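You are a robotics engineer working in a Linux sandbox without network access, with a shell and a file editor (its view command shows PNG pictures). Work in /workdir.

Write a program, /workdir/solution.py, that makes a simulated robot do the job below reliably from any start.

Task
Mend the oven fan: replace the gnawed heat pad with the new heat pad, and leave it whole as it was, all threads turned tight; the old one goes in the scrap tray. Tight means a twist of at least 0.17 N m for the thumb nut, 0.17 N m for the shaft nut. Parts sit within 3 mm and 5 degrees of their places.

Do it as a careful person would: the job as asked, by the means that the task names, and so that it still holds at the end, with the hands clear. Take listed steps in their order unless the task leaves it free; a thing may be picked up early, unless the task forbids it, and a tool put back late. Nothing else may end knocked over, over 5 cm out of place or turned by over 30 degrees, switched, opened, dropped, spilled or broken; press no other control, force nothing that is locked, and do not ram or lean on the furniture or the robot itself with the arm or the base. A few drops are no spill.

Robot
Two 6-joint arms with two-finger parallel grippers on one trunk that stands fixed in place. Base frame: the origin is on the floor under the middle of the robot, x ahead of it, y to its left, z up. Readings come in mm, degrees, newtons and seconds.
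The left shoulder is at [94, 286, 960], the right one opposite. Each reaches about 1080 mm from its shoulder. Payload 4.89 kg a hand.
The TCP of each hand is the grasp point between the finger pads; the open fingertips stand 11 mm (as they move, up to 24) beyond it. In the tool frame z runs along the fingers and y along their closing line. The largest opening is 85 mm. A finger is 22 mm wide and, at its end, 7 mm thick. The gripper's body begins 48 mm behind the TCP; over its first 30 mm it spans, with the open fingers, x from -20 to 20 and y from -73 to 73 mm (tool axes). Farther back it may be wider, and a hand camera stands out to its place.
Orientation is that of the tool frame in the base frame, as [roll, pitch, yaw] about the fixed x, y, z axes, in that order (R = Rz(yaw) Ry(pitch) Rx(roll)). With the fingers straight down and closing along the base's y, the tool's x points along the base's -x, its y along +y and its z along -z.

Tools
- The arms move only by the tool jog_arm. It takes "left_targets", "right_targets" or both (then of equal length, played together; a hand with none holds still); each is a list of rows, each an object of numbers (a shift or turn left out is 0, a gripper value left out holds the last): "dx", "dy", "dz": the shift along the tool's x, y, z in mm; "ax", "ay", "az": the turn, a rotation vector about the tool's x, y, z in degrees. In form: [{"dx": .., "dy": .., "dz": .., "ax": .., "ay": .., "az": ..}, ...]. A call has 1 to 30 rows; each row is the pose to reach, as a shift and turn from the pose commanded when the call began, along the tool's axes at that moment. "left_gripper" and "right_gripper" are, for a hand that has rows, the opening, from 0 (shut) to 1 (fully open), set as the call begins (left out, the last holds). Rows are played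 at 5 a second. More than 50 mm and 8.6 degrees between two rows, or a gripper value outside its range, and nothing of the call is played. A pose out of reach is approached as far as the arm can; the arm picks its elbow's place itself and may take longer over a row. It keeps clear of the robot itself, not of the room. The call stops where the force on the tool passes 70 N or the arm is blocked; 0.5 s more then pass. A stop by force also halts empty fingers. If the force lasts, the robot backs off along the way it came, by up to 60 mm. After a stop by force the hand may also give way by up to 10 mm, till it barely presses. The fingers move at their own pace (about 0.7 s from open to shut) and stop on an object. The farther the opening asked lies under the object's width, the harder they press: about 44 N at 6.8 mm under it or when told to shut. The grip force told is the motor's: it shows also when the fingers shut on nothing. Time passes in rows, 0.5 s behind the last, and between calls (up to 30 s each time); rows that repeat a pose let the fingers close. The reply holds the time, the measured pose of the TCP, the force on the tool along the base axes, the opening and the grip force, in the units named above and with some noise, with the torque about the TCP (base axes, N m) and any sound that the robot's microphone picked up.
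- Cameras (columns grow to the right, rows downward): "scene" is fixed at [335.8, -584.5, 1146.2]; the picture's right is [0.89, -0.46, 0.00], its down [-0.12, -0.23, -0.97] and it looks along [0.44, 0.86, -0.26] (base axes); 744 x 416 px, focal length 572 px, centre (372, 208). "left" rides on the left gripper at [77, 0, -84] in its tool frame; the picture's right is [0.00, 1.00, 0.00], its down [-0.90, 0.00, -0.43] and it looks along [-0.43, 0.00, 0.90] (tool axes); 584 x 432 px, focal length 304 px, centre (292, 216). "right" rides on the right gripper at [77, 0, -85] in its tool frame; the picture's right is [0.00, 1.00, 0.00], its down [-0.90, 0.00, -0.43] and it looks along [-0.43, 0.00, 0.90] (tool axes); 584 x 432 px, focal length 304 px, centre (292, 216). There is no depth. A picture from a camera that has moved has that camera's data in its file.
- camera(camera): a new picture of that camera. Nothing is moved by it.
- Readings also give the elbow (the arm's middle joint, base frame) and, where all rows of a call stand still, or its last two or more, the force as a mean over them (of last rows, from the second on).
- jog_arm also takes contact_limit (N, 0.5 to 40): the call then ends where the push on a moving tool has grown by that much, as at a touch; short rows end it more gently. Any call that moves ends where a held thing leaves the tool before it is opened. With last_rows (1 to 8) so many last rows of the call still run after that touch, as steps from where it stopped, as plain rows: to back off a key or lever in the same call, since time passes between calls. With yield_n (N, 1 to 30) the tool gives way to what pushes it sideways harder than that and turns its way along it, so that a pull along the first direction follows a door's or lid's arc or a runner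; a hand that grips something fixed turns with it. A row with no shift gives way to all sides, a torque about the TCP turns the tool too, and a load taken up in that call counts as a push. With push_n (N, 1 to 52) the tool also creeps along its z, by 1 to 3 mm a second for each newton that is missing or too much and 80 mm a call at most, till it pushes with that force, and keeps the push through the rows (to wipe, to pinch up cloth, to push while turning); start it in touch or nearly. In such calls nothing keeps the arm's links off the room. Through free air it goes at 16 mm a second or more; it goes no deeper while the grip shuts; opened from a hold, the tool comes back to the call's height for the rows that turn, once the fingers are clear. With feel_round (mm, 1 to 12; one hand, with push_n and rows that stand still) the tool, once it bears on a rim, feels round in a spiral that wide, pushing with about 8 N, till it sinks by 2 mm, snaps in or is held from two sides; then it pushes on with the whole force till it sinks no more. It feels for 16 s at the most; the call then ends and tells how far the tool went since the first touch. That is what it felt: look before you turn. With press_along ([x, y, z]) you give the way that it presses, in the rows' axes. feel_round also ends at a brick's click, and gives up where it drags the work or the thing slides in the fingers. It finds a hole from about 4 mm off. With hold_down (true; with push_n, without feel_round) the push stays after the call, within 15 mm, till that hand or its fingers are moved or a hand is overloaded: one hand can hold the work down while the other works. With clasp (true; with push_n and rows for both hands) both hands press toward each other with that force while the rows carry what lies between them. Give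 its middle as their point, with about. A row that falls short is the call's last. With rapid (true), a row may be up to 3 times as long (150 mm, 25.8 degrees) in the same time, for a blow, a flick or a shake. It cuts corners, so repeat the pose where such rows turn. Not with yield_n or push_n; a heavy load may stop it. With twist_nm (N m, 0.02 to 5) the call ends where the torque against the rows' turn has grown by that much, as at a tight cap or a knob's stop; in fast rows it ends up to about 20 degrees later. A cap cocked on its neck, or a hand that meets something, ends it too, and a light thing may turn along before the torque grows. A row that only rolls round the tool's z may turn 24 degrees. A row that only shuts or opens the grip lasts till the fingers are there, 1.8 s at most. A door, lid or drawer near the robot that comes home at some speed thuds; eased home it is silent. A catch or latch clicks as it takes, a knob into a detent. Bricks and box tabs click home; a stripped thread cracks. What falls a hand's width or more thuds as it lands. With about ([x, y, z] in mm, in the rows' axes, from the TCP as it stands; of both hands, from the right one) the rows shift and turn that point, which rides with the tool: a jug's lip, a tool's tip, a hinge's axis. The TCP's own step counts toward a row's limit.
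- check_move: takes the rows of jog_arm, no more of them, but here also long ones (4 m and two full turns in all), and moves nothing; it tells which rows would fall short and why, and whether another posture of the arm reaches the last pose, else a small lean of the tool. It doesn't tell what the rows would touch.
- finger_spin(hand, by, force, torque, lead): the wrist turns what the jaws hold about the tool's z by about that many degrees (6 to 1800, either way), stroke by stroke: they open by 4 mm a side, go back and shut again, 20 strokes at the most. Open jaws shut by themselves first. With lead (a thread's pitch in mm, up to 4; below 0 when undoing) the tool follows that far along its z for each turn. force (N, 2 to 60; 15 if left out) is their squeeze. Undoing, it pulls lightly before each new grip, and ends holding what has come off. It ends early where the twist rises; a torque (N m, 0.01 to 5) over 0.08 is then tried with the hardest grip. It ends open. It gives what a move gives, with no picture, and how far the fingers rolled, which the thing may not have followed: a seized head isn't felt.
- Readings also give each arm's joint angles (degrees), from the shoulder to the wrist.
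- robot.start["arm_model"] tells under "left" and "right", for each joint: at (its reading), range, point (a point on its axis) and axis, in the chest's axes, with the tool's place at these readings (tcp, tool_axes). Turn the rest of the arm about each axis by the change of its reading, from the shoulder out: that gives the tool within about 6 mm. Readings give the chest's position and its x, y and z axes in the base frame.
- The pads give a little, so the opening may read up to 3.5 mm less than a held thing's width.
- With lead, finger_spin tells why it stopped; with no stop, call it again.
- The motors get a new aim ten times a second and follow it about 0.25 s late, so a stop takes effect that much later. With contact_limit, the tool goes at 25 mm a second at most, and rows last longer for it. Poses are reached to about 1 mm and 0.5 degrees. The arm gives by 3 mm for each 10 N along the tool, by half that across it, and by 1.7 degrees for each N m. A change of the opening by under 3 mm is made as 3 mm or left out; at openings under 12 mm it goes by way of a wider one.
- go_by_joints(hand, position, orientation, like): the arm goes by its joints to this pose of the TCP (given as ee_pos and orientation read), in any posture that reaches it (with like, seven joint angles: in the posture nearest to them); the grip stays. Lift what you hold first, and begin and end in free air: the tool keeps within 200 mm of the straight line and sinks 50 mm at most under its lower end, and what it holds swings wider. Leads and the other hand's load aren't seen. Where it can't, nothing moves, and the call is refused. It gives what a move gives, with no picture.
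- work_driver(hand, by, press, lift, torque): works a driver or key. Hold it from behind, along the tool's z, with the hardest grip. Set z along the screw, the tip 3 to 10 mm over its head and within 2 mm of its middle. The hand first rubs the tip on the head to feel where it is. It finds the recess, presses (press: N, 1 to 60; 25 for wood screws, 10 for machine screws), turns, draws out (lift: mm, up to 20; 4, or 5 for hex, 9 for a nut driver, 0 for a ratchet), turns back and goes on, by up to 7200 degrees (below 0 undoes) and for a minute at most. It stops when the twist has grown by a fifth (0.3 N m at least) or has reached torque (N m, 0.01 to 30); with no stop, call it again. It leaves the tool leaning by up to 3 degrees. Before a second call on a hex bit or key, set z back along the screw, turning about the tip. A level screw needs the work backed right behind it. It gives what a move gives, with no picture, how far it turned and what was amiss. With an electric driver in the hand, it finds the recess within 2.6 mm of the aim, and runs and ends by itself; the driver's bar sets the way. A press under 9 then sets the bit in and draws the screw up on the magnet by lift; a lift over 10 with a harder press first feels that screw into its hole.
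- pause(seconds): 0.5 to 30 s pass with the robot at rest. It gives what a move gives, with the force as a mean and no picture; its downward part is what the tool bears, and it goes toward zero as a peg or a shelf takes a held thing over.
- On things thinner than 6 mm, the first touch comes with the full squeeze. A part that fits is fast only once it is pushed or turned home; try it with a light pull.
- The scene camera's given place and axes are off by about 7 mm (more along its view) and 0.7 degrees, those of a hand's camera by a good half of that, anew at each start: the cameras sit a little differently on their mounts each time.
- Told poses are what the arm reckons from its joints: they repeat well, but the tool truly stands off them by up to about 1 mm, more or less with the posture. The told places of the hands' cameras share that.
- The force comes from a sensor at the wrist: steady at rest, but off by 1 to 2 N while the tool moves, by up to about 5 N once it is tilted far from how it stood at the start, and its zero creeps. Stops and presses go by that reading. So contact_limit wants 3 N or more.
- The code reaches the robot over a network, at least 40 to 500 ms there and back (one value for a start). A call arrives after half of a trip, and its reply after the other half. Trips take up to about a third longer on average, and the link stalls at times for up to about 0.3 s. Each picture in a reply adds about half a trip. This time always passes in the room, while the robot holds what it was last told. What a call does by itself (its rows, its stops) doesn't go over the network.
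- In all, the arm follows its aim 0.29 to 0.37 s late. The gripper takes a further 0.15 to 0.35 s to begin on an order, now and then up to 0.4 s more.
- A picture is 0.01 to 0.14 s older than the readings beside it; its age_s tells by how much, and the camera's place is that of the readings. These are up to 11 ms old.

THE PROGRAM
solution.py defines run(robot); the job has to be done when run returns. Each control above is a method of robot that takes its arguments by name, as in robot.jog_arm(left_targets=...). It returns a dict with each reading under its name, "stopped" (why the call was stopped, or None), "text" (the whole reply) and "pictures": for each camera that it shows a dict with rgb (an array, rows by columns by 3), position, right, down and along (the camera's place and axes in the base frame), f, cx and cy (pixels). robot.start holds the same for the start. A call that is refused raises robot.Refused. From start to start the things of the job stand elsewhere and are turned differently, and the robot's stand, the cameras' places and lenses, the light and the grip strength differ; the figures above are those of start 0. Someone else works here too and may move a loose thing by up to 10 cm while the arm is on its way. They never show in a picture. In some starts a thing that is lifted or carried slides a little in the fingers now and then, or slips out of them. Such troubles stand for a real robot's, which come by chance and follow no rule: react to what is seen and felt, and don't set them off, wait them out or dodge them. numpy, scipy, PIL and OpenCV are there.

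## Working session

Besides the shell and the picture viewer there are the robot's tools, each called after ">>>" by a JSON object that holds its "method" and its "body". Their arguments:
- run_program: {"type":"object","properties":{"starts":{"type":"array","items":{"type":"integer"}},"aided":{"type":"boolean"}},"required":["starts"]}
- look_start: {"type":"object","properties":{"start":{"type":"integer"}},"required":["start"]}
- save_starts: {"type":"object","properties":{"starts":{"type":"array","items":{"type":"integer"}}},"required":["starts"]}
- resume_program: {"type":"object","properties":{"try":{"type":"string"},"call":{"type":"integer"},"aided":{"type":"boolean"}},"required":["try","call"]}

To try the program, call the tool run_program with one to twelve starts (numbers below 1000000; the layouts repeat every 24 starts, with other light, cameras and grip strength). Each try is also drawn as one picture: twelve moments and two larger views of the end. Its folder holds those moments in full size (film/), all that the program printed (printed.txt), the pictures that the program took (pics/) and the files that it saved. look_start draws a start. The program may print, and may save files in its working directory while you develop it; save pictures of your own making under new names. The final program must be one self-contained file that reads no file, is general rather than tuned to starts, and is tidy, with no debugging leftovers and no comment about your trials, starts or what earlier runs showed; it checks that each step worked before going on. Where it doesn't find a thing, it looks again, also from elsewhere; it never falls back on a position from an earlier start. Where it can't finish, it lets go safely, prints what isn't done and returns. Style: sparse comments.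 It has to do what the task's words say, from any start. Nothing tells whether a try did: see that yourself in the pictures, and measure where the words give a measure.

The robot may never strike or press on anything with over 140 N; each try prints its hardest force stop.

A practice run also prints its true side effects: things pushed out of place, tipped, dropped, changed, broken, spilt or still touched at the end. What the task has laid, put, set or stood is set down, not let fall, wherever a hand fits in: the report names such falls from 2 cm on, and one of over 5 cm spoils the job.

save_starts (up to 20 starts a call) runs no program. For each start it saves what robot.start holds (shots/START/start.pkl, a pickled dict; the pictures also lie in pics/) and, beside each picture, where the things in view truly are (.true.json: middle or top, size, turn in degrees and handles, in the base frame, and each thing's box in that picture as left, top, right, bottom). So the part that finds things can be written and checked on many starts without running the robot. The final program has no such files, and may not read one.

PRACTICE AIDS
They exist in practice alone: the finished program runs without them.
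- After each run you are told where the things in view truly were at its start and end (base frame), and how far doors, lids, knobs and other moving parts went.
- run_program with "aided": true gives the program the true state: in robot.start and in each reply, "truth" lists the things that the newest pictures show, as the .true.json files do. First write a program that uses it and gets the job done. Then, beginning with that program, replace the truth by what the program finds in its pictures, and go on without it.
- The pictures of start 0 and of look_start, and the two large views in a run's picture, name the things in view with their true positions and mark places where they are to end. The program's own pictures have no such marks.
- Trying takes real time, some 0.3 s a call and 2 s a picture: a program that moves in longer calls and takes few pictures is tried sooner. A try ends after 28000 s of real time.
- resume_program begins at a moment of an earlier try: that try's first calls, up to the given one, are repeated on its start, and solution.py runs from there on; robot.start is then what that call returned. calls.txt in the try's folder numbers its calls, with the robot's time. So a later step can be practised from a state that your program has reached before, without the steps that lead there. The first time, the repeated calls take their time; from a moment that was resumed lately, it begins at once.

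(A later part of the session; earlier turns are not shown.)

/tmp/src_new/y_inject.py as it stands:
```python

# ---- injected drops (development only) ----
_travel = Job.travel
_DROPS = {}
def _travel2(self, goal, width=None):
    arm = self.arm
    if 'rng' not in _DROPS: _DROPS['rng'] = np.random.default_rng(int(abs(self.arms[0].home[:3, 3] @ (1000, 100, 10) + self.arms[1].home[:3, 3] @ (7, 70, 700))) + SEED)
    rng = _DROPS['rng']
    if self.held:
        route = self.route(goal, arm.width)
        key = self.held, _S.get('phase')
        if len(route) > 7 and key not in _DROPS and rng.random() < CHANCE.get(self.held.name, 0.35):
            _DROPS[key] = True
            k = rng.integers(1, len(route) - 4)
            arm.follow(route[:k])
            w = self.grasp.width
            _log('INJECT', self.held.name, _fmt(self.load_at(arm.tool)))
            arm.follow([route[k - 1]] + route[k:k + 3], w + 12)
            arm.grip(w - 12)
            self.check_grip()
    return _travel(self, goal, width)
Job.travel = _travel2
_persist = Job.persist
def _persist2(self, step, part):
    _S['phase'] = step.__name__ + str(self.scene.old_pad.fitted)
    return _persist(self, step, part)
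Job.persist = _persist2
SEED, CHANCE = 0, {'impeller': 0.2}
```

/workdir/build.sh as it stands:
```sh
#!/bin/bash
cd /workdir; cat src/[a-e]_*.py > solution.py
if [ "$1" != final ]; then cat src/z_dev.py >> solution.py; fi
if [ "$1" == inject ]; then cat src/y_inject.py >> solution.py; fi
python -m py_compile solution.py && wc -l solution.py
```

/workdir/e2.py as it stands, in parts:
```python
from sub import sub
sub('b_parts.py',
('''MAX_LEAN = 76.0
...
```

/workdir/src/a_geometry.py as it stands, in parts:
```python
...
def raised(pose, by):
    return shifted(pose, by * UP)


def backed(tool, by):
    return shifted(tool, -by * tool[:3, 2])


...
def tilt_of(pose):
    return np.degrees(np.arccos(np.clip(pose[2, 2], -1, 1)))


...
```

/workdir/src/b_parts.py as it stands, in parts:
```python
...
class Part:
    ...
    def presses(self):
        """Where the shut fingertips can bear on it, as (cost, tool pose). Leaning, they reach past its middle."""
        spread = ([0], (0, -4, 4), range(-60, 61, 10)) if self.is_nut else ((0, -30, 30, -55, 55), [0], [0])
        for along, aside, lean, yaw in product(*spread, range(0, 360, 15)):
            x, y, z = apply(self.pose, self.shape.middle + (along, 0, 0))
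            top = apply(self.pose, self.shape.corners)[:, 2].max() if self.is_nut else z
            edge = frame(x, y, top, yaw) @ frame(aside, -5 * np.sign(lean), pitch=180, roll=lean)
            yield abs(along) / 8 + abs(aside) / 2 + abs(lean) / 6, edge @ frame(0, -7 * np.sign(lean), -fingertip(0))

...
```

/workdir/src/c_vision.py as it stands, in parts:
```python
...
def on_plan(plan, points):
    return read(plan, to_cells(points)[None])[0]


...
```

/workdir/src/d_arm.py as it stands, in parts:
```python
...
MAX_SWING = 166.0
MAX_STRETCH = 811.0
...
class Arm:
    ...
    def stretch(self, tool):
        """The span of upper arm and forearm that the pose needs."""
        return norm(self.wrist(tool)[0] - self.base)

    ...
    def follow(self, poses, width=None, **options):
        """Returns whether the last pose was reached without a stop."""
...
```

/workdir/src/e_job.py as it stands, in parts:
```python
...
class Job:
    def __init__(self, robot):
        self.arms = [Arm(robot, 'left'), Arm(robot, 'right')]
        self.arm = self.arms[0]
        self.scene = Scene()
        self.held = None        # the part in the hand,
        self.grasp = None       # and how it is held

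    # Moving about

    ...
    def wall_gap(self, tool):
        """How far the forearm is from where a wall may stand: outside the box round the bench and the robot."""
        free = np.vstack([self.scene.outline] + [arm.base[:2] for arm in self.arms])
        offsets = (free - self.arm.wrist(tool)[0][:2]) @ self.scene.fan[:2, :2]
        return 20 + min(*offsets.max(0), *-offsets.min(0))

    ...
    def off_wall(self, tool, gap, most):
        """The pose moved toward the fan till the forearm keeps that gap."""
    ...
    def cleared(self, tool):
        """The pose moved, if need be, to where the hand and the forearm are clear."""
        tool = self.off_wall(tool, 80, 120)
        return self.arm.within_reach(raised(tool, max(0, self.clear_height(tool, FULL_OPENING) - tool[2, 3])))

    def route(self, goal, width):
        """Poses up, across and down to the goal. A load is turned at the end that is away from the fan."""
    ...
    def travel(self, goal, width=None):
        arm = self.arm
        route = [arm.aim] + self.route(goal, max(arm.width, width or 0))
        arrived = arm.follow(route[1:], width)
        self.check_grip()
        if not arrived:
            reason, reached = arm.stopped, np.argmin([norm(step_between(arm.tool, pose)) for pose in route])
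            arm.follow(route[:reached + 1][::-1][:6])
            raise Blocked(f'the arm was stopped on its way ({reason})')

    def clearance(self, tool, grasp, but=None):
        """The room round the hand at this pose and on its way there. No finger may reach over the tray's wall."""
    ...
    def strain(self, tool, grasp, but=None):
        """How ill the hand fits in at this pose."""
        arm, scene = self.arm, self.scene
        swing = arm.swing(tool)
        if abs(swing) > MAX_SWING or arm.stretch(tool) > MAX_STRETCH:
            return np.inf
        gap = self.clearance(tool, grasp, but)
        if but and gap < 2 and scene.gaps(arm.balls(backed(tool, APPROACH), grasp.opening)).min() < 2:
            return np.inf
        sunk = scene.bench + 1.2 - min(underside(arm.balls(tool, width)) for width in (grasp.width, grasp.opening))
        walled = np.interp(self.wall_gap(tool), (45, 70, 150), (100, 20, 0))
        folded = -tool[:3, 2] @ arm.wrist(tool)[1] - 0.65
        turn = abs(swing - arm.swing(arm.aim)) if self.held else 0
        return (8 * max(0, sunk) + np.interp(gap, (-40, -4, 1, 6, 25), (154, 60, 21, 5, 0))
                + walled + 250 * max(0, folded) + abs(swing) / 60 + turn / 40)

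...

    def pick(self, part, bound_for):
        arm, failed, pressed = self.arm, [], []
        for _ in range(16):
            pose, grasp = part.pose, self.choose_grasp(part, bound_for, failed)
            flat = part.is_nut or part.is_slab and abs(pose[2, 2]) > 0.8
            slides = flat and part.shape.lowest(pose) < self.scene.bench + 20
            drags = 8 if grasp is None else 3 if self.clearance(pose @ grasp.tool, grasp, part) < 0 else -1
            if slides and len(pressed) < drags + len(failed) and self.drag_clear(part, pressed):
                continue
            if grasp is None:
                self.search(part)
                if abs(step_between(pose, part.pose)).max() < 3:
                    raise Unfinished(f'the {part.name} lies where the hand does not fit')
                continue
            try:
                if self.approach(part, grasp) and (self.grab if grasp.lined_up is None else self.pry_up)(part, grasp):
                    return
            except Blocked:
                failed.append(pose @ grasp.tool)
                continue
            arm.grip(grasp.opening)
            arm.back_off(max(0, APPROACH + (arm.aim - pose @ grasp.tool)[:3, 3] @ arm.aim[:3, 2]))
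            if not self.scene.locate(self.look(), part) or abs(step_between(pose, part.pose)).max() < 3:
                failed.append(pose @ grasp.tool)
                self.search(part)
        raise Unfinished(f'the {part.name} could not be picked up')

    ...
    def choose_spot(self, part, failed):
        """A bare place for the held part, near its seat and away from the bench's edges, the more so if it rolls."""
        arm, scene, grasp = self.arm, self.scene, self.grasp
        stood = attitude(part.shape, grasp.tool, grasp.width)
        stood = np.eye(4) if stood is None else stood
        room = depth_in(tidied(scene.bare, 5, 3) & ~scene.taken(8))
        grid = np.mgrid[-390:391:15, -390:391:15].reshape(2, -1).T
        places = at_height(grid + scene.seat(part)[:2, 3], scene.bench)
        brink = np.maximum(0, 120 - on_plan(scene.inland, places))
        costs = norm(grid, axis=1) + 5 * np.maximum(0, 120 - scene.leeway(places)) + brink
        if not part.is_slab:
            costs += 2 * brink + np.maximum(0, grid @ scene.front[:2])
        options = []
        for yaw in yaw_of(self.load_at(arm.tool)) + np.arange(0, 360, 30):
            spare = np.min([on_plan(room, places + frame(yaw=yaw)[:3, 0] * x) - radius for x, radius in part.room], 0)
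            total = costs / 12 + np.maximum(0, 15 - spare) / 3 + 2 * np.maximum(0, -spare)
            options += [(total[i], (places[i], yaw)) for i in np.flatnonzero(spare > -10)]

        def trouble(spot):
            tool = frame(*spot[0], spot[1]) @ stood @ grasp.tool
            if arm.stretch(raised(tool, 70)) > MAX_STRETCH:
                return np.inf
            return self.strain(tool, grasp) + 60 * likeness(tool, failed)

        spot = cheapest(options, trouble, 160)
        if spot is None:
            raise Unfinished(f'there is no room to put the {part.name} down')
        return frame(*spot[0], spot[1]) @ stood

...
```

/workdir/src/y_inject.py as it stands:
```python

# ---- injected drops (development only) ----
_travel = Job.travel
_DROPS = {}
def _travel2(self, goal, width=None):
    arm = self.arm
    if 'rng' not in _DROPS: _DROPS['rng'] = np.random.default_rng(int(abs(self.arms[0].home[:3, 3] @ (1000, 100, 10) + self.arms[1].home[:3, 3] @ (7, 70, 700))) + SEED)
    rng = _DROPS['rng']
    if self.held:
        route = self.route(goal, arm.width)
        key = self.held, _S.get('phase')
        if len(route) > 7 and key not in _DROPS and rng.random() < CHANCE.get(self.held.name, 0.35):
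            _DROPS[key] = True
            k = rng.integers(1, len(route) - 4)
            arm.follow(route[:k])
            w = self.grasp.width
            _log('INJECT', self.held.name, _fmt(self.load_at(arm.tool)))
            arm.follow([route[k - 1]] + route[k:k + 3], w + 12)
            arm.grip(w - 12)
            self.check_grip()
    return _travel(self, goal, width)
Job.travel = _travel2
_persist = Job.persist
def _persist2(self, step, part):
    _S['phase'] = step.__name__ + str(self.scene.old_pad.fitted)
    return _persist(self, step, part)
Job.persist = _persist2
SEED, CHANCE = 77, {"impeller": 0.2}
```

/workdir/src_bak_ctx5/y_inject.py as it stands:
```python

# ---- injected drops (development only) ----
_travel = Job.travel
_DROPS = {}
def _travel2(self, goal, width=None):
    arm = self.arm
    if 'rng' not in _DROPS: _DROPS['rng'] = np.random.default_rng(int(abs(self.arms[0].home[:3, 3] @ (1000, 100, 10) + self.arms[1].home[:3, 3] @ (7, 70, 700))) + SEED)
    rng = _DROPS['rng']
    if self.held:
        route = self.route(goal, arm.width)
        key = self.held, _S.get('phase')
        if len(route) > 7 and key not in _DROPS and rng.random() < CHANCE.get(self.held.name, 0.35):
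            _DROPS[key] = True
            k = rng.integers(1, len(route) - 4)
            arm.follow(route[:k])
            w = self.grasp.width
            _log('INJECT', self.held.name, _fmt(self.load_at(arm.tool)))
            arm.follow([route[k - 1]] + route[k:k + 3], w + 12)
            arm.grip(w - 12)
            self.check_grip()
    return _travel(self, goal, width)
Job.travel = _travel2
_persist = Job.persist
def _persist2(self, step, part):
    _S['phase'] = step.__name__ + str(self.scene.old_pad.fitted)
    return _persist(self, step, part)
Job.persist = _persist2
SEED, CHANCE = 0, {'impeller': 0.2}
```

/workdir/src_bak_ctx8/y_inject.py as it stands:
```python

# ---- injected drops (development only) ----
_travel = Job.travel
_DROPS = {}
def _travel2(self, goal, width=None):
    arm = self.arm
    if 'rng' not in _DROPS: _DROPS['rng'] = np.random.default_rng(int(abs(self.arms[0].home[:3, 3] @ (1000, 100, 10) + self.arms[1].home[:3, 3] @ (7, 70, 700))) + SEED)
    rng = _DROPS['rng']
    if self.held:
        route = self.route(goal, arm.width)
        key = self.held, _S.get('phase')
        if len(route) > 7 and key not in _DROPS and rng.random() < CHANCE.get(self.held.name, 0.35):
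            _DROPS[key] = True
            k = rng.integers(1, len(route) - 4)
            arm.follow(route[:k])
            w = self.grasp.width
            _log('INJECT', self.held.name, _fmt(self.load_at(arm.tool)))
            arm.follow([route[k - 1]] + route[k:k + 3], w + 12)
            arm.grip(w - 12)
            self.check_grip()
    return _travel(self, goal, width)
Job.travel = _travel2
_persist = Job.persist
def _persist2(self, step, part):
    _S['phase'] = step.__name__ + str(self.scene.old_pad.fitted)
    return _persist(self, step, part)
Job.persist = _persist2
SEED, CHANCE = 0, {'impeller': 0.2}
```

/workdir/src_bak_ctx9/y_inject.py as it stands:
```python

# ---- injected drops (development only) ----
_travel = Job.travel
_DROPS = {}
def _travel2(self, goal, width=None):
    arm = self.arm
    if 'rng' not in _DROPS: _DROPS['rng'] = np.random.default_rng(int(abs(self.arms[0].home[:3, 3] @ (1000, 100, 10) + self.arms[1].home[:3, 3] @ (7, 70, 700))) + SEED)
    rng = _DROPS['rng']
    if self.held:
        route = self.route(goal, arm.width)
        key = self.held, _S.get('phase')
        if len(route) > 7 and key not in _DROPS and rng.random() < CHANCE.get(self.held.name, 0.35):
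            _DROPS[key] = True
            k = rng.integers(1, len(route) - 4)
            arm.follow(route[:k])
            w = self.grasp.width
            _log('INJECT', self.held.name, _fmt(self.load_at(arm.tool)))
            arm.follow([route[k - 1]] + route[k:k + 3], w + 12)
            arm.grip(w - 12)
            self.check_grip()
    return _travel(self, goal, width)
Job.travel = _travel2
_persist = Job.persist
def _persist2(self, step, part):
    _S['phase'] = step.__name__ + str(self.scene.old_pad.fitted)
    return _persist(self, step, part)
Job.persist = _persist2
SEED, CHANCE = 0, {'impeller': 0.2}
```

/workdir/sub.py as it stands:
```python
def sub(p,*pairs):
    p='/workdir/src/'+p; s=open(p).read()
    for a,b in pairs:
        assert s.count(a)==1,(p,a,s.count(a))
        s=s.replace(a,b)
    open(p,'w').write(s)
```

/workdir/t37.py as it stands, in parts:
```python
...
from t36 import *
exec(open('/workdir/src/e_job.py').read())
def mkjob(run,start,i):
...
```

```bash
cd /workdir && cat harness.py mkresume.py; grep -n "#26[5-9] \|#270 " runs/063_start11/moves.txt | cut -c1-250; sed -n 265,272p runs/063_start11/calls.txt | cut -c1-160; grep -n "^def load" -A12 t9.py; grep -n "^def scene_at" -A22 t9.py
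```

```text
import base64, zlib, numpy as np
def write(sc, mount, blades, pi, a, b):
    state=dict(fan=sc.fan.tolist(),mount=mount.tolist(),poses=[None if p.pose is None else p.pose.tolist() for p in sc.parts],
      fitted=[bool(p.fitted) for p in sc.parts],blades=blades,
      maps=[base64.b64encode(zlib.compress(np.packbits(m).tobytes())).decode() for m in (sc.bare,sc.top)])
    open('/workdir/solution.py','a').write(f'''
_STATE = {state!r}
import base64, zlib
_steps0 = Job.steps
def _steps(self):
    sc = self.scene
    sc.fan, sc.blades = np.array(_STATE['fan']), _STATE['blades']
    self.arm = self.arms[int(sc.fan[1, 3] < 0)]; self.arm.mount = np.array(_STATE['mount'])
    for p, q, f in zip(sc.parts, _STATE['poses'], _STATE['fitted']): p.pose, p.fitted = (None if q is None else np.array(q)), f
    sc.bare, sc.top = [np.unpackbits(np.frombuffer(zlib.decompress(base64.b64decode(m)), np.uint8)).reshape(sc.bare.shape) > 0 for m in _STATE['maps']]
    part = sc.parts[{pi}]; part.fitted = False
    def again():
        self.look(); self.search(part)
    return [('again', again)] + _steps0(self)[{a}:{b}]
Job.steps = _steps
''')
# usage: mkresume.py RUN VIEW PARTINDEX FIRSTSTEP LASTSTEP -> appends a harness that restores the scene at that view
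from t9 import *
import base64, zlib
run,i,pi,a,b=sys.argv[1],*map(int,sys.argv[2:6])
sh=load(run+'/'); sc=scene_at(sh,i,1)
log=open(f'runs/{run}/log.txt').read()
blades=float(re.findall(r'blades (\S+)',log)[-1])
state=dict(fan=sh[i]['fan'].tolist(),mount=sh[i]['mount'].tolist(),poses=[None if p.pose is None else p.pose.tolist() for p in sc.parts],
  fitted=[bool(p.fitted) for p in sc.parts],blades=blades,
  maps=[base64.b64encode(zlib.compress(np.packbits(m).tobytes())).decode() for m in (sc.bare,sc.top)])
open('solution.py','a').write(f'''
_STATE = {state!r}
import base64, zlib
_steps0 = Job.steps
def _steps(self):
    sc = self.scene
    sc.fan, sc.blades = np.array(_STATE['fan']), _STATE['blades']
    self.arm = self.arms[int(sc.fan[1, 3] < 0)]; self.arm.mount = np.array(_STATE['mount'])
    for p, q, f in zip(sc.parts, _STATE['poses'], _STATE['fitted']): p.pose, p.fitted = (None if q is None else np.array(q)), f
    sc.bare, sc.top = [np.unpackbits(np.frombuffer(zlib.decompress(base64.b64decode(m)), np.uint8)).reshape(sc.bare.shape) > 0 for m in _STATE['maps']]
    part = sc.parts[{pi}]; part.fitted = False
    def again():
        self.look(); self.search(part)
    return [('again', again)] + _steps0(self)[{a}:{b}]
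Job.steps = _steps
''')
206:  659.9 #265 jog_arm n=1 [-0.02  0.09 -0.26 -0.05 -0.01  0.03] {} [719.2, 556.8, 834.5] [178.5, -74.7, 140.9] [-1.5, 0.8, 0.3] [-0.14, -0.43, 0.03] 56.0 
207:  661.4 #267 jog_arm n=1 [-14.13  -0.73   3.92  -0.32   0.1   -0.03] {} [718.9, 555.7, 820.1] [178.5, -74.7, 140.4] [-2.1, 0.9, 0.3] [-0.14, -0.45, -0.01] 56.0 
208:  663.9 #268 jog_arm n=11 [-27.02  -0.24   7.35  -0.     0.    -0.  ] {'contact_limit': 4} [719.1, 556.1, 798.2] [178.6, -74.7, 140.3] [-2.1, 1.1, 2.9] [-0.16, -0.42, 0.02] 56.0 stopped in row 10 (left hand): the force on the tool changed by as m
209:  665.2 #269 jog_arm n=1 [0. 0. 0. 0. 0. 0.] {'left_gripper': 0.8235294117647058} [719.0, 556.1, 798.2] [178.6, -74.7, 140.3] [-2.0, 1.0, 2.6] [-0.16, -0.45, 0.02] 70.5 
210:  666.8 #270 jog_arm n=3 [  0.     0.   -60.    -2.14  -4.77  -7.93] {} [762.9, 517.6, 813.8] [156.1, -68.2, 161.8] [-2.2, 1.1, 2.0] [-0.13, -0.39, -0.03] 70.5 
265 659.9 s jog_arm
266 660.0 s camera
267 661.4 s jog_arm
268 663.9 s jog_arm
269 665.2 s jog_arm
270 666.8 s jog_arm
271 671.1 s jog_arm
272 671.2 s camera
13:def scene_at(sh,i,n):
14-    sc=Scene(); f=sh[i]['fan']; sc.fan=f if f[0,1]<0 else f@frame(yaw=180)
15-    for k in range(2,i+n):
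16-        if sh[k]['fan'] is None or k<10 and sh[k]['poses'][0] is None:
17-            if k<2 or norm(sh[k]['p'][:2]-f[:2,3])>160: continue
18-            poses=sh[10]['poses'] if sh[10]['poses'][0] is not None else sh[11]['poses']
19-        else: poses=sh[k]['poses']
20-        for j,(p,q) in enumerate(zip(sc.parts,poses)): p.pose=None if j==sh[k]['held'] else q
21-        sc.chart(mkview(sh[k],sh[i]['mount']),k<16)
22-    for p in sc.parts: p.fitted=p.pose is not None and p.pose[2,3]>sc.bench+50
23-    return sc
24-if __name__=='__main__':
25-  ims=[]
26-  for run in sys.argv[2:]:
27-    only=None
28-    if ':' in run: run,only=run.split(':'); only=list(map(int,only.split(',')))
29-    sh=load(run+'/'); done={}
30-    for name,off,i,at in cases(run):
31-        sc=scene_at(sh,i,5)
32-        part=[p for p in sc.parts if p.name==name and (off is None or p.offset==float(off))][0]
33-        for j,q in done.items(): sc.parts[j].pose=q
34-        if only and i not in only:
35-            tr=[t for k in range(5) for t in (sh[i+k]['truth'] or []) if t['name']==NAMES.get(name,name) and 'centre' in t]
```

```bash
cd /workdir && python - <<'E'
from sub import sub
sub('e_job.py',
 ("""        self.grasp = None       # and how it is held
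""","""        self.grasp = None       # and how it is held
        self.least_gap = -np.inf    # the wall gap at which the forearm is known to be stopped
"""),
 ("tool = self.off_wall(tool, 80, 120)","tool = self.off_wall(tool, 80, 250)"),
 ("""            arm.follow(route[:reached + 1][::-1][:6])
""","""            if 'blocked' in reason and self.wall_gap(arm.tool) < 65:
                self.least_gap = max(self.least_gap, self.wall_gap(arm.tool) + 15)
            arm.follow(route[:reached + 1][::-1][:6])
"""),
 ("if abs(swing) > MAX_SWING or arm.stretch(tool) > MAX_STRETCH:","if abs(swing) > MAX_SWING or arm.stretch(tool) > MAX_STRETCH or self.wall_gap(tool) < self.least_gap:"),
 ("(45, 70, 150), (100, 20, 0))","(-100, 45, 70, 150), (130, 100, 20, 0))"),
 ("""            drags = 8 if grasp is None else 3 if self.clearance(pose @ grasp.tool, grasp, part) < 0 else -1
""","""            drags = 8 if grasp is None else 3 if self.is_tight_fit(part, grasp) else -1
"""),
 ("""    def pick(self, part, bound_for):
""","""    def is_tight_fit(self, part, grasp):
        tool = part.pose @ grasp.tool
        return self.clearance(tool, grasp, part) < 0 or self.wall_gap(tool) < 45

    def pick(self, part, bound_for):
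"""),
 ("brink = np.maximum(0, 120 - on_plan(scene.inland, places))","brink = np.maximum(0, 120 + tilt_of(stood) / 2 - on_plan(scene.inland, places))"),
 ("""        if not part.is_slab:
            costs""","""        if not part.is_slab or tilt_of(stood) > 30:
            costs"""),
 ("if arm.stretch(raised(tool, 70)) > MAX_STRETCH:","if max(arm.stretch(raised(tool, 70)), arm.stretch(backed(tool, 60))) > MAX_STRETCH:"),
)
sub('b_parts.py',("((0, -30, 30, -55, 55), [0], [0])","((0, -30, 30, -55, 55), [0], (0, 45))"))
E
sed -i 's/is_tight_fit/is_cramped/g' src/e_job.py; ./build.sh && python mkresume.py 063_start11 62 4 6 7 2>&1 | tail -3; awk 'length>120' src/[a-e]_*.py
```

```text
1930 solution.py
```

>>> {"method": "resume_program", "body": {"try": "063_start11", "call": 276, "aided": true}}

```text
start 11: the program ran to its end; ended at 1147 s after 159 calls; force stops 0; side effects: none; picture: runs/064_start11/film.png
truly, at the start (base frame, mm): new heat pad middle [708.0, 194.0, 746.0], turned -65.0 degrees; clamp plate middle [818.0, 247.0, 831.0], turned -90.0 degrees; fan impeller middle [818.0, 247.0, 859.0], turned -90.0 degrees; thumb nut middle [818.0, 195.0, 833.0], turned -90.0 degrees; shaft nut middle [818.0, 247.0, 877.0], turned -90.0 degrees; gnawed heat pad middle [818.0, 247.0, 816.0], turned -90.0 degrees; scrap tray top [827.0, -45.0, 744.0], turned -86.0 degrees
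truly, at the end (base frame, mm): new heat pad middle [708.0, 196.0, 746.0], turned -67.0 degrees; clamp plate middle [713.0, 488.0, 748.0], turned 45.0 degrees; fan impeller middle [848.0, 441.0, 749.0], turned -60.0 degrees; thumb nut middle [727.0, 375.0, 747.0], turned 84.0 degrees; thumb nut middle [788.0, 80.0, 747.0], turned 178.0 degrees; shaft nut middle [892.0, 127.0, 749.0], turned 125.0 degrees; gnawed heat pad middle [818.0, 248.0, 816.0], turned -88.0 degrees
The heat pad is replaced and the fan is whole again.
```

```bash
cd /workdir && grep -v locate runs/064_start11/log.txt | cut -c1-220 | head -90
```

```text
    0.0 #1    search clamp plate
  699.2 #8      identify (view1 view2 view3) clamp plate <712.0 562.5 813.9 y-40.9 t0.0> -> True <668.2 654.8 755.8 y-165.9 t180.0> 0.82 alt 0.70/t1 
  720.5 #16     identify (view4 view5 view6 view7) clamp plate <668.2 654.8 755.8 y-165.9 t180.0> -> True <668.3 654.7 755.8 y-165.9 t180.0> 0.80 alt 0.71/t0 
  720.5 #16   remove clamp plate
  720.5 #16     pick clamp plate None
  720.5 #16       choose_grasp clamp plate None () -> None 
  720.5 #16       drag_clear clamp plate ()
  758.5 #23         search clamp plate
  778.9 #30           identify (view8 view9 view10) clamp plate <668.3 654.7 755.8 y-165.9 t180.0> -> True <699.7 646.4 755.8 y14.6 t180.0> 0.83 alt 0.71/t1 T[701.0, 645.0, 748.0] y14.0 t180 z[740.0, 756.0]
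  799.7 #38           identify (view11 view12 view13 view14) clamp plate <699.7 646.4 755.8 y14.6 t180.0> -> True <699.9 646.1 755.8 y-165.5 t180.0> 0.76 alt 0.69/t0 T[701.0, 645.0, 748.0] y14.0 t180 z[740.0, 756.0]
  799.7 #38       choose_grasp clamp plate None () -> None 
  799.7 #38       drag_clear clamp plate (<666.5 647.7 776.6 y165.0 t135.0>)
  836.3 #45         search clamp plate
  856.8 #52           identify (view15 view16 view17) clamp plate <699.9 646.1 755.8 y-165.5 t180.0> -> True <712.5 617.7 755.8 y-165.0 t180.0> 0.80 alt 0.68/t2 
  877.6 #60           identify (view18 view19 view20 view21) clamp plate <712.5 617.7 755.8 y-165.0 t180.0> -> True <712.5 617.5 755.8 y14.9 t180.0> 0.78 alt 0.67/t0 
  877.6 #60       choose_grasp clamp plate None () -> <33.0 0.0 -7.5 y-0.0 t45.0> w56/76 
  900.5 #69       search clamp plate
  915.7 #75         identify (view26 view27 view28) clamp plate <710.8 617.5 755.8 y14.6 t180.0> -> True <712.5 617.7 755.8 y15.0 t180.0> 0.80 alt 0.69/t2 
  936.9 #83         identify (view29 view30 view31 view32) clamp plate <712.5 617.7 755.8 y15.0 t180.0> -> True <712.7 617.6 755.8 y14.8 t180.0> 0.77 alt 0.67/t1 
  936.9 #83       choose_grasp clamp plate None (<680.7 609.1 763.3 y14.9 t135.0>) -> <33.0 0.0 -7.5 y-0.0 t45.0> w56/76 
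  956.6 #90       search clamp plate
  971.7 #96         identify (view36 view37 view38) clamp plate <711.2 617.3 755.8 y14.8 t180.0> -> True <712.5 617.5 755.8 y-164.9 t180.0> 0.80 alt 0.69/t2 
  993.1 #104        identify (view39 view40 view41 view42) clamp plate <712.5 617.5 755.8 y-164.9 t180.0> -> True <712.7 617.4 755.8 y14.9 t180.0> 0.79 alt 0.67/t0 
  993.1 #104      choose_grasp clamp plate None (<680.7 609.1 763.3 y14.9 t135.0> <680.8 609.1 763.3 y14.8 t135.0>) -> <33.0 -0.0 -7.5 y0.0 t45.0> w56/76 
 1013.7 #111      search clamp plate
 1028.8 #117        identify (view46 view47 view48) clamp plate <710.7 617.4 755.8 y14.7 t180.0> -> True <712.4 617.6 755.8 y-165.0 t180.0> 0.81 alt 0.69/t3 
 1049.8 #125        identify (view49 view50 view51 view52) clamp plate <712.4 617.6 755.8 y-165.0 t180.0> -> True <712.6 617.4 755.8 y-165.1 t180.0> 0.77 alt 0.67/t0 
 1049.8 #125      choose_grasp clamp plate None (<680.7 609.1 763.3 y14.9 t135.0> <680.8 609.1 763.3 y14.8 t135.0> <680.8 608.9 763.3 y14.9 t135.0>) -> <-29.2 -0.0 -10.4 y-0.0 t30.0> w56/76 
 1077.5 #134      take clamp plate <713.1 617.7 755.8 y-165.2 t180.0> 56 -> None [-20.28  -0.33 -23.96   0.63 150.1    0.41] w56.0 T[714.0, 617.0, 748.0] y15.0 t180 z[740.0, 756.0]
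 1079.4 #135    park clamp plate
 1079.4 #135      choose_spot clamp plate () -> <742.2 517.6 811.7 y44.1 t75.0> 
 1079.4 #135      set_down <742.2 517.6 811.7 y44.1 t75.0>
 1079.4 #135        carry 47 high 32 rows, swing 165 11
 1088.1 #138        check_hold -> True [-21.44   1.12 -24.01   0.65 149.99   0.21] <740.6 518.3 848.8 y44.1 t75.0> T[747.0, 523.0, 852.0] y47.0 t75 z[778.0, 925.0]
 1092.3 #140        release
 1095.2 #142        search clamp plate
 1111.3 #148          identify (view58 view59 view60) clamp plate <742.0 518.0 811.7 y44.1 t0.0> -> True <712.2 488.5 740.0 y45.1 t0.0> 0.92 T[713.0, 488.0, 748.0] y45.0 t0 z[740.0, 756.0]
 1132.3 #156          identify (view61 view62 view63 view64) clamp plate <712.2 488.5 740.0 y45.1 t0.0> -> True <712.2 488.4 740.0 y44.9 t0.0> 0.96 T[713.0, 488.0, 748.0] y45.0 t0 z[740.0, 756.0]
 1132.3 #156  withdraw
 1147.2 #159  cpu 129
```

```bash
cd /workdir && sed -n '/#60 .*choose_grasp/,/#69 .*search/p' runs/064_start11/log.txt | cut -c1-220; grep -n "#6[0-9] " runs/064_start11/moves.txt | cut -c1-260
```

```text
  877.6 #60       choose_grasp clamp plate None () -> <33.0 0.0 -7.5 y-0.0 t45.0> w56/76 
  891.4 #62       locate view22 clamp plate -> True <711.0 617.2 755.8 y14.8 t180.0> 1.01 
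  894.7 #64       locate view23 clamp plate -> True <710.4 616.9 755.8 y14.2 t180.0> 0.85 
  897.7 #66       locate view24 clamp plate -> False <710.4 616.9 755.8 y14.2 t180.0> 0.00 
  900.5 #69       locate view25 clamp plate -> True <710.8 617.5 755.8 y14.6 t180.0> 0.99 
  900.5 #69       search clamp plate
39:  891.4 #61 jog_arm n=21 [  -0.91 -150.     53.67  -52.05  -22.1  -125.53] {'left_gripper': 0.8941176470588236} [629.6, 594.7, 816.5] [180.0, 44.9, -165.0] [0.9, -1.9, -0.5] [0.14, 0.07, 0.32] 76.0 
40:  894.7 #63 jog_arm n=11 [ 1.13  0.36 49.91  0.07 -0.03  0.07] {'contact_limit': 4} [662.5, 604.0, 780.6] [180.0, 44.9, -165.1] [0.3, -1.8, -0.8] [0.16, -0.02, 0.3] 76.0 
41:  897.7 #65 jog_arm n=10 [ 0.43  0.3  23.7   0.42 -0.03  0.42] {'contact_limit': 4} [678.3, 609.2, 763.2] [-180.0, 44.9, -165.6] [0.3, -1.4, -0.7] [0.09, -0.01, 0.26] 76.0 
42:  899.0 #67 jog_arm n=1 [0. 0. 0. 0. 0. 0.] {'left_gripper': 0.8941176470588236} [678.4, 609.2, 763.4] [179.9, 44.9, -165.6] [0.6, -1.9, -0.9] [0.14, 0.01, 0.31] 76.0 
43:  900.5 #68 jog_arm n=4 [  0.    -0.   -73.46   0.    -0.     0.  ] {} [627.8, 595.8, 814.6] [179.9, 44.9, -166.1] [0.2, -1.9, -0.9] [0.17, -0.04, 0.32] 76.0 
```

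```bash
cd /workdir && sed -i 's/^SEED, CHANCE = .*/SEED, CHANCE = 78, {"impeller": 0.25, "clamp plate": 0.5, "gnawed pad": 0.5}/' src/y_inject.py && ./build.sh inject
```

```text
1958 solution.py
```

>>> {"method": "run_program", "body": {"starts": [0,2,4,6,8,10,12,14,16,18,20,22], "aided": true}}

```text
start 0: the program ran to its end; ended at 1844 s after 783 calls; force stops 0; side effects: none; picture: runs/065_start0/film.png
truly, at the start (base frame, mm): new heat pad middle [715.0, 146.0, 746.0], turned 67.0 degrees; clamp plate middle [818.0, 247.0, 831.0], turned -90.0 degrees; fan impeller middle [818.0, 247.0, 859.0], turned -90.0 degrees; thumb nut middle [818.0, 299.0, 833.0], turned -90.0 degrees; thumb nut middle [818.0, 195.0, 833.0], turned -90.0 degrees; shaft nut middle [818.0, 247.0, 877.0], turned -90.0 degrees; gnawed heat pad middle [818.0, 247.0, 816.0], turned -90.0 degrees; scrap tray top [827.0, -40.0, 744.0], turned -90.0 degrees
truly, at the end (base frame, mm): new heat pad middle [818.0, 246.0, 816.0], turned 90.0 degrees; clamp plate middle [818.0, 247.0, 831.0], turned -90.0 degrees; fan impeller middle [818.0, 247.0, 859.0], turned -90.0 degrees; thumb nut middle [818.0, 299.0, 833.0], turned 40.0 degrees; thumb nut middle [818.0, 195.0, 833.0], turned 152.0 degrees; shaft nut middle [818.0, 247.0, 877.0], turned 106.0 degrees; gnawed heat pad middle [826.0, -39.0, 750.0], turned -89.0 degrees
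Trying again: the shaft nut slipped out of the fingers.
Trying again: the thumb nut slipped out of the fingers.
Trying again: the gnawed pad slipped out of the fingers.
Trying again: the new pad slipped out of the fingers.
Trying again: the clamp plate slipped out of the fingers.
The thumb nut is tight at 0.29 N m.
Trying again: the thumb nut slipped out of the fingers.
The thumb nut is tight at 0.34 N m.
The shaft nut is tight at 0.35 N m.
The heat pad is replaced and the fan is whole again.

start 2: the program ran to its end; ended at 1511 s after 651 calls; force stops 0; side effects: none; picture: runs/065_start2/film.png
truly, at the start (base frame, mm): new heat pad middle [739.0, 176.0, 746.0], turned 160.0 degrees; clamp plate middle [818.0, 297.0, 831.0], turned -90.0 degrees; fan impeller middle [818.0, 297.0, 859.0], turned -90.0 degrees; thumb nut middle [818.0, 245.0, 833.0], turned -90.0 degrees; shaft nut middle [818.0, 297.0, 877.0], turned -90.0 degrees; gnawed heat pad middle [818.0, 297.0, 816.0], turned -90.0 degrees; scrap tray top [917.0, 48.0, 744.0], turned -97.0 degrees
truly, at the end (base frame, mm): new heat pad middle [819.0, 297.0, 816.0], turned 90.0 degrees; clamp plate middle [818.0, 298.0, 831.0], turned -90.0 degrees; fan impeller middle [818.0, 297.0, 859.0], turned 87.0 degrees; thumb nut middle [818.0, 245.0, 833.0], turned 163.0 degrees; shaft nut middle [818.0, 297.0, 877.0], turned 101.0 degrees; gnawed heat pad middle [924.0, 40.0, 750.0], turned -95.0 degrees
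Trying again: the impeller slipped out of the fingers.
Trying again: the clamp plate slipped out of the fingers.
Trying again: the clamp plate slipped out of the fingers.
Trying again: the gnawed pad slipped out of the fingers.
Trying again: the thumb nut slipped out of the fingers.
The thumb nut is tight at 0.31 N m.
The thumb nut is tight at 0.32 N m.
Trying again: the shaft nut slipped out of the fingers.
The shaft nut is tight at 0.30 N m.
The heat pad is replaced and the fan is whole again.

start 4: the program ran to its end; ended at 281 s after 108 calls; force stops 0; side effects: none; picture: runs/065_start4/film.png
truly, at the start (base frame, mm): new heat pad middle [682.0, 175.0, 746.0], turned 84.0 degrees; clamp plate middle [818.0, 347.0, 831.0], turned -90.0 degrees; fan impeller middle [818.0, 347.0, 859.0], turned -90.0 degrees; thumb nut middle [818.0, 399.0, 833.0], turned -90.0 degrees; thumb nut middle [818.0, 295.0, 833.0], turned -90.0 degrees; shaft nut middle [818.0, 347.0, 877.0], turned -90.0 degrees; gnawed heat pad middle [818.0, 347.0, 816.0], turned -90.0 degrees; scrap tray top [855.0, 86.0, 744.0], turned -117.0 degrees
truly, at the end (base frame, mm): new heat pad middle [682.0, 175.0, 746.0], turned 84.0 degrees; clamp plate middle [818.0, 347.0, 831.0], turned -90.0 degrees; fan impeller middle [818.0, 346.0, 859.0], turned -90.0 degrees; thumb nut middle [818.0, 295.0, 833.0], turned -90.0 degrees; shaft nut middle [212.0, 72.0, 58.0], turned -61.0 degrees; gnawed heat pad middle [818.0, 347.0, 816.0], turned -90.0 degrees; scrap tray top [855.0, 86.0, 744.0], turned -117.0 degrees; scrap tray middle [855.0, 86.0, 752.0], turned -117.0 degrees
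Trying again: the shaft nut slipped out of the fingers.
Stopped: the shaft nut is not to be seen. Not done: take off the shaft nut; take off the impeller; measure the studs; take off the thumb nut; take off the thumb nut; take off the clamp plate; put the gnawed pad in the tray; fit the new pad; fit the clamp plate; fit the thumb nut; fit the thumb nut; fit the impeller; fit the shaft nut.

start 6: the program ran to its end; ended at 1360 s after 609 calls; force stops 0; side effects: none; picture: runs/065_start6/film.png
truly, at the start (base frame, mm): new heat pad middle [727.0, -40.0, 746.0], turned 40.0 degrees; clamp plate middle [818.0, 247.0, 831.0], turned -90.0 degrees; fan impeller middle [818.0, 247.0, 859.0], turned -90.0 degrees; thumb nut middle [818.0, 299.0, 833.0], turned -90.0 degrees; thumb nut middle [818.0, 195.0, 833.0], turned -90.0 degrees; shaft nut middle [818.0, 247.0, 877.0], turned -90.0 degrees; gnawed heat pad middle [818.0, 247.0, 816.0], turned -90.0 degrees; scrap tray top [912.0, 83.0, 744.0], turned -98.0 degrees
truly, at the end (base frame, mm): new heat pad middle [819.0, 246.0, 816.0], turned 90.0 degrees; clamp plate middle [818.0, 246.0, 831.0], turned -90.0 degrees; fan impeller middle [818.0, 247.0, 859.0], turned -89.0 degrees; thumb nut middle [818.0, 299.0, 833.0], turned 152.0 degrees; thumb nut middle [818.0, 195.0, 833.0], turned 148.0 degrees; shaft nut middle [818.0, 247.0, 877.0], turned 57.0 degrees; gnawed heat pad middle [913.0, 83.0, 750.0], turned -98.0 degrees; scrap tray top [916.0, 83.0, 744.0], turned -98.0 degrees; scrap tray middle [916.0, 83.0, 752.0], turned -98.0 degrees
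Trying again: the impeller slipped out of the fingers.
Trying again: the gnawed pad slipped out of the fingers.
Trying again: the new pad slipped out of the fingers.
The thumb nut is tight at 0.34 N m.
The thumb nut is tight at 0.29 N m.
Trying again: the impeller slipped out of the fingers.
Trying again: the shaft nut slipped out of the fingers.
The shaft nut is tight at 0.30 N m.
The heat pad is replaced and the fan is whole again.

start 8: the program ran to its end; ended at 1541 s after 637 calls; force stops 0; side effects: none; picture: runs/065_start8/film.png
truly, at the start (base frame, mm): new heat pad middle [710.0, -12.0, 746.0], turned -46.0 degrees; clamp plate middle [818.0, 297.0, 831.0], turned -90.0 degrees; fan impeller middle [818.0, 297.0, 859.0], turned -90.0 degrees; thumb nut middle [818.0, 349.0, 833.0], turned -90.0 degrees; thumb nut middle [818.0, 245.0, 833.0], turned -90.0 degrees; shaft nut middle [818.0, 297.0, 877.0], turned -90.0 degrees; gnawed heat pad middle [818.0, 297.0, 816.0], turned -90.0 degrees; scrap tray top [887.0, 21.0, 744.0], turned -111.0 degrees
truly, at the end (base frame, mm): new heat pad middle [819.0, 297.0, 816.0], turned -90.0 degrees; clamp plate middle [818.0, 296.0, 831.0], turned -90.0 degrees; fan impeller middle [818.0, 297.0, 859.0], turned -90.0 degrees; thumb nut middle [818.0, 245.0, 833.0], turned 166.0 degrees; shaft nut middle [818.0, 297.0, 877.0], turned 119.0 degrees; gnawed heat pad middle [885.0, 21.0, 750.0], turned -111.0 degrees; scrap tray top [887.0, 21.0, 744.0], turned -111.0 degrees
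Trying again: the thumb nut slipped out of the fingers.
Trying again: the gnawed pad slipped out of the fingers.
Trying again: the new pad slipped out of the fingers.
The thumb nut is tight at 0.29 N m.
The thumb nut is tight at 0.32 N m.
The shaft nut is tight at 0.31 N m.
The heat pad is replaced and the fan is whole again.

start 10: the program ran to its end; ended at 2353 s after 848 calls; force stops 0; side effects: none; picture: runs/065_start10/film.png
truly, at the start (base frame, mm): new heat pad middle [930.0, 418.0, 746.0], turned -80.0 degrees; clamp plate middle [868.0, 297.0, 831.0], turned -90.0 degrees; fan impeller middle [868.0, 297.0, 859.0], turned -90.0 degrees; thumb nut middle [868.0, 349.0, 833.0], turned -90.0 degrees; thumb nut middle [868.0, 245.0, 833.0], turned -90.0 degrees; shaft nut middle [868.0, 297.0, 877.0], turned -90.0 degrees; gnawed heat pad middle [868.0, 297.0, 816.0], turned -90.0 degrees; scrap tray top [814.0, 84.0, 744.0], turned -152.0 degrees
truly, at the end (base frame, mm): new heat pad middle [868.0, 297.0, 816.0], turned -90.0 degrees; clamp plate middle [868.0, 297.0, 831.0], turned 90.0 degrees; fan impeller middle [793.0, 477.0, 749.0], turned -90.0 degrees; thumb nut middle [929.0, 468.0, 747.0], turned -125.0 degrees; thumb nut middle [868.0, 245.0, 833.0], turned 165.0 degrees; shaft nut middle [943.0, 192.0, 749.0], turned 120.0 degrees; gnawed heat pad middle [811.0, 87.0, 750.0], turned -152.0 degrees; scrap tray top [814.0, 84.0, 744.0], turned -152.0 degrees; scrap tray middle [814.0, 84.0, 752.0], turned -152.0 degrees
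Trying again: the thumb nut slipped out of the fingers.
Trying again: the clamp plate slipped out of the fingers.
Trying again: the gnawed pad slipped out of the fingers.
The thumb nut is tight at 0.32 N m.
Trying again: the thumb nut is not between the fingers.
Trying again: the thumb nut is not between the fingers.
Trying again: the thumb nut slipped out of the fingers.
Trying again: the thumb nut is not between the fingers.
Trying again: the thumb nut is not between the fingers.
Trying again: the thumb nut is not between the fingers.
Trying again: the thumb nut is not between the fingers.
Trying again: the thumb nut slipped out of the fingers.
Trying again: the thumb nut slipped out of the fingers.
Stopped: all tries with the thumb nut failed. Not done: fit the thumb nut; fit the impeller; fit the shaft nut.

start 12: the program ran to its end; ended at 1322 s after 579 calls; force stops 0; side effects: none; picture: runs/065_start12/film.png
truly, at the start (base frame, mm): new heat pad middle [753.0, -6.0, 746.0], turned -68.0 degrees; clamp plate middle [868.0, 297.0, 831.0], turned -90.0 degrees; fan impeller middle [868.0, 297.0, 859.0], turned -90.0 degrees; thumb nut middle [868.0, 349.0, 833.0], turned -90.0 degrees; thumb nut middle [868.0, 245.0, 833.0], turned -90.0 degrees; shaft nut middle [868.0, 297.0, 877.0], turned -90.0 degrees; gnawed heat pad middle [868.0, 297.0, 816.0], turned -90.0 degrees; scrap tray top [929.0, 14.0, 744.0], turned -107.0 degrees
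truly, at the end (base frame, mm): new heat pad middle [868.0, 296.0, 816.0], turned -90.0 degrees; clamp plate middle [869.0, 297.0, 831.0], turned -90.0 degrees; fan impeller middle [868.0, 297.0, 859.0], turned -90.0 degrees; thumb nut middle [868.0, 245.0, 833.0], turned 163.0 degrees; shaft nut middle [868.0, 297.0, 877.0], turned 107.0 degrees; gnawed heat pad middle [927.0, 22.0, 750.0], turned -107.0 degrees; scrap tray top [929.0, 14.0, 744.0], turned -107.0 degrees
Trying again: the thumb nut slipped out of the fingers.
Trying again: the gnawed pad slipped out of the fingers.
Trying again: the clamp plate slipped out of the fingers.
The thumb nut is tight at 0.41 N m.
The thumb nut is tight at 0.34 N m.
The shaft nut is tight at 0.30 N m.
The heat pad is replaced and the fan is whole again.

start 14: the program ran to its end; ended at 1399 s after 606 calls; force stops 0; side effects: none; picture: runs/065_start14/film.png
truly, at the start (base frame, mm): new heat pad middle [748.0, 147.0, 746.0], turned 94.0 degrees; clamp plate middle [818.0, 297.0, 831.0], turned -90.0 degrees; fan impeller middle [818.0, 297.0, 859.0], turned -90.0 degrees; thumb nut middle [818.0, 349.0, 833.0], turned -90.0 degrees; thumb nut middle [818.0, 245.0, 833.0], turned -90.0 degrees; shaft nut middle [818.0, 297.0, 877.0], turned -90.0 degrees; gnawed heat pad middle [818.0, 297.0, 816.0], turned -90.0 degrees; scrap tray top [871.0, 67.0, 744.0], turned -90.0 degrees
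truly, at the end (base frame, mm): new heat pad middle [819.0, 297.0, 816.0], turned 90.0 degrees; clamp plate middle [818.0, 298.0, 831.0], turned -90.0 degrees; fan impeller middle [818.0, 297.0, 859.0], turned 0.0 degrees; thumb nut middle [818.0, 245.0, 833.0], turned 61.0 degrees; shaft nut middle [818.0, 297.0, 877.0], turned 117.0 degrees; gnawed heat pad middle [872.0, 69.0, 750.0], turned 90.0 degrees; scrap tray top [871.0, 67.0, 744.0], turned -90.0 degrees; scrap tray middle [871.0, 67.0, 752.0], turned -90.0 degrees
Trying again: the gnawed pad slipped out of the fingers.
Trying again: the clamp plate slipped out of the fingers.
The thumb nut is tight at 0.30 N m.
The thumb nut is tight at 0.32 N m.
Trying again: the impeller slipped out of the fingers.
Trying again: the shaft nut slipped out of the fingers.
The shaft nut is tight at 0.33 N m.
The heat pad is replaced and the fan is whole again.

start 16: the program ran to its end; ended at 1159 s after 518 calls; force stops 0; side effects: none; picture: runs/065_start16/film.png
truly, at the start (base frame, mm): new heat pad middle [704.0, 316.0, 746.0], turned 88.0 degrees; clamp plate middle [818.0, 347.0, 831.0], turned -90.0 degrees; fan impeller middle [818.0, 347.0, 859.0], turned -90.0 degrees; thumb nut middle [818.0, 399.0, 833.0], turned -90.0 degrees; thumb nut middle [818.0, 295.0, 833.0], turned -90.0 degrees; shaft nut middle [818.0, 347.0, 877.0], turned -90.0 degrees; gnawed heat pad middle [818.0, 347.0, 816.0], turned -90.0 degrees; scrap tray top [750.0, 67.0, 744.0], turned 142.0 degrees
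truly, at the end (base frame, mm): new heat pad middle [819.0, 346.0, 816.0], turned 90.0 degrees; clamp plate middle [818.0, 347.0, 831.0], turned -90.0 degrees; fan impeller middle [818.0, 346.0, 859.0], turned -90.0 degrees; thumb nut middle [818.0, 295.0, 833.0], turned 88.0 degrees; shaft nut middle [818.0, 347.0, 877.0], turned 127.0 degrees; gnawed heat pad middle [750.0, 66.0, 750.0], turned 142.0 degrees; scrap tray top [750.0, 67.0, 744.0], turned 142.0 degrees; scrap tray middle [750.0, 67.0, 752.0], turned 142.0 degrees
Trying again: the clamp plate slipped out of the fingers.
The thumb nut is tight at 0.37 N m.
Trying again: the thumb nut slipped out of the fingers.
The thumb nut is tight at 0.30 N m.
The shaft nut is tight at 0.34 N m.
The heat pad is replaced and the fan is whole again.

start 18: the program ran to its end; ended at 1572 s after 645 calls; force stops 0; side effects: none; picture: runs/065_start18/film.png
truly, at the start (base frame, mm): new heat pad middle [756.0, 77.0, 746.0], turned -109.0 degrees; clamp plate middle [868.0, 247.0, 831.0], turned -90.0 degrees; fan impeller middle [868.0, 247.0, 859.0], turned -90.0 degrees; thumb nut middle [868.0, 299.0, 833.0], turned -90.0 degrees; thumb nut middle [868.0, 195.0, 833.0], turned -90.0 degrees; shaft nut middle [868.0, 247.0, 877.0], turned -90.0 degrees; gnawed heat pad middle [868.0, 247.0, 816.0], turned -90.0 degrees; scrap tray top [931.0, -8.0, 744.0], turned -64.0 degrees
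truly, at the end (base frame, mm): new heat pad middle [868.0, 247.0, 816.0], turned -90.0 degrees; clamp plate middle [868.0, 247.0, 831.0], turned -90.0 degrees; fan impeller middle [868.0, 246.0, 859.0], turned -90.0 degrees; thumb nut middle [868.0, 299.0, 833.0], turned 146.0 degrees; thumb nut middle [868.0, 195.0, 833.0], turned 141.0 degrees; shaft nut middle [868.0, 247.0, 877.0], turned -58.0 degrees; gnawed heat pad middle [927.0, -1.0, 750.0], turned 116.0 degrees; scrap tray top [931.0, -8.0, 744.0], turned -64.0 degrees
Trying again: the shaft nut slipped out of the fingers.
Trying again: the impeller slipped out of the fingers.
Trying again: the thumb nut slipped out of the fingers.
Trying again: the new pad slipped out of the fingers.
Trying again: the clamp plate slipped out of the fingers.
The thumb nut is tight at 0.31 N m.
The thumb nut is tight at 0.37 N m.
The shaft nut is tight at 0.30 N m.
The heat pad is replaced and the fan is whole again.

start 20: the program ran to its end; ended at 1611 s after 624 calls; force stops 0; side effects: none; picture: runs/065_start20/film.png
truly, at the start (base frame, mm): new heat pad middle [697.0, 168.0, 746.0], turned 64.0 degrees; clamp plate middle [818.0, 247.0, 831.0], turned -90.0 degrees; fan impeller middle [818.0, 247.0, 859.0], turned -90.0 degrees; thumb nut middle [818.0, 195.0, 833.0], turned -90.0 degrees; shaft nut middle [818.0, 247.0, 877.0], turned -90.0 degrees; gnawed heat pad middle [818.0, 247.0, 816.0], turned -90.0 degrees; scrap tray top [888.0, -19.0, 744.0], turned -97.0 degrees
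truly, at the end (base frame, mm): new heat pad middle [818.0, 248.0, 816.0], turned 88.0 degrees; clamp plate middle [819.0, 247.0, 831.0], turned -90.0 degrees; fan impeller middle [818.0, 247.0, 859.0], turned -90.0 degrees; thumb nut middle [818.0, 299.0, 833.0], turned -5.0 degrees; thumb nut middle [818.0, 195.0, 833.0], turned -43.0 degrees; shaft nut middle [818.0, 247.0, 877.0], turned 107.0 degrees; gnawed heat pad middle [890.0, -14.0, 750.0], turned -97.0 degrees
Trying again: the impeller slipped out of the fingers.
Trying again: the clamp plate slipped out of the fingers.
Trying again: the clamp plate slipped out of the fingers.
Trying again: the thumb nut slipped out of the fingers.
The thumb nut is tight at 0.30 N m.
The thumb nut is tight at 0.40 N m.
The shaft nut is tight at 0.28 N m.
The heat pad is replaced and the fan is whole again.

start 22: the program ran to its end; ended at 1122 s after 471 calls; force stops 0; side effects: none; picture: runs/065_start22/film.png
truly, at the start (base frame, mm): new heat pad middle [725.0, 19.0, 746.0], turned 101.0 degrees; clamp plate middle [818.0, 297.0, 831.0], turned -90.0 degrees; fan impeller middle [818.0, 297.0, 859.0], turned -90.0 degrees; thumb nut middle [818.0, 349.0, 833.0], turned -90.0 degrees; thumb nut middle [818.0, 245.0, 833.0], turned -90.0 degrees; shaft nut middle [818.0, 297.0, 877.0], turned -90.0 degrees; gnawed heat pad middle [818.0, 297.0, 816.0], turned -90.0 degrees; scrap tray top [906.0, 80.0, 744.0], turned -94.0 degrees
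truly, at the end (base frame, mm): new heat pad middle [818.0, 297.0, 816.0], turned 90.0 degrees; clamp plate middle [818.0, 297.0, 831.0], turned -90.0 degrees; fan impeller middle [818.0, 297.0, 859.0], turned -90.0 degrees; thumb nut middle [818.0, 245.0, 833.0], turned 74.0 degrees; shaft nut middle [818.0, 297.0, 877.0], turned 125.0 degrees; gnawed heat pad middle [905.0, 82.0, 750.0], turned -94.0 degrees; scrap tray top [906.0, 80.0, 744.0], turned -94.0 degrees
Trying again: the shaft nut slipped out of the fingers.
The thumb nut is tight at 0.32 N m.
The thumb nut is tight at 0.30 N m.
The shaft nut is tight at 0.39 N m.
The heat pad is replaced and the fan is whole again.
```

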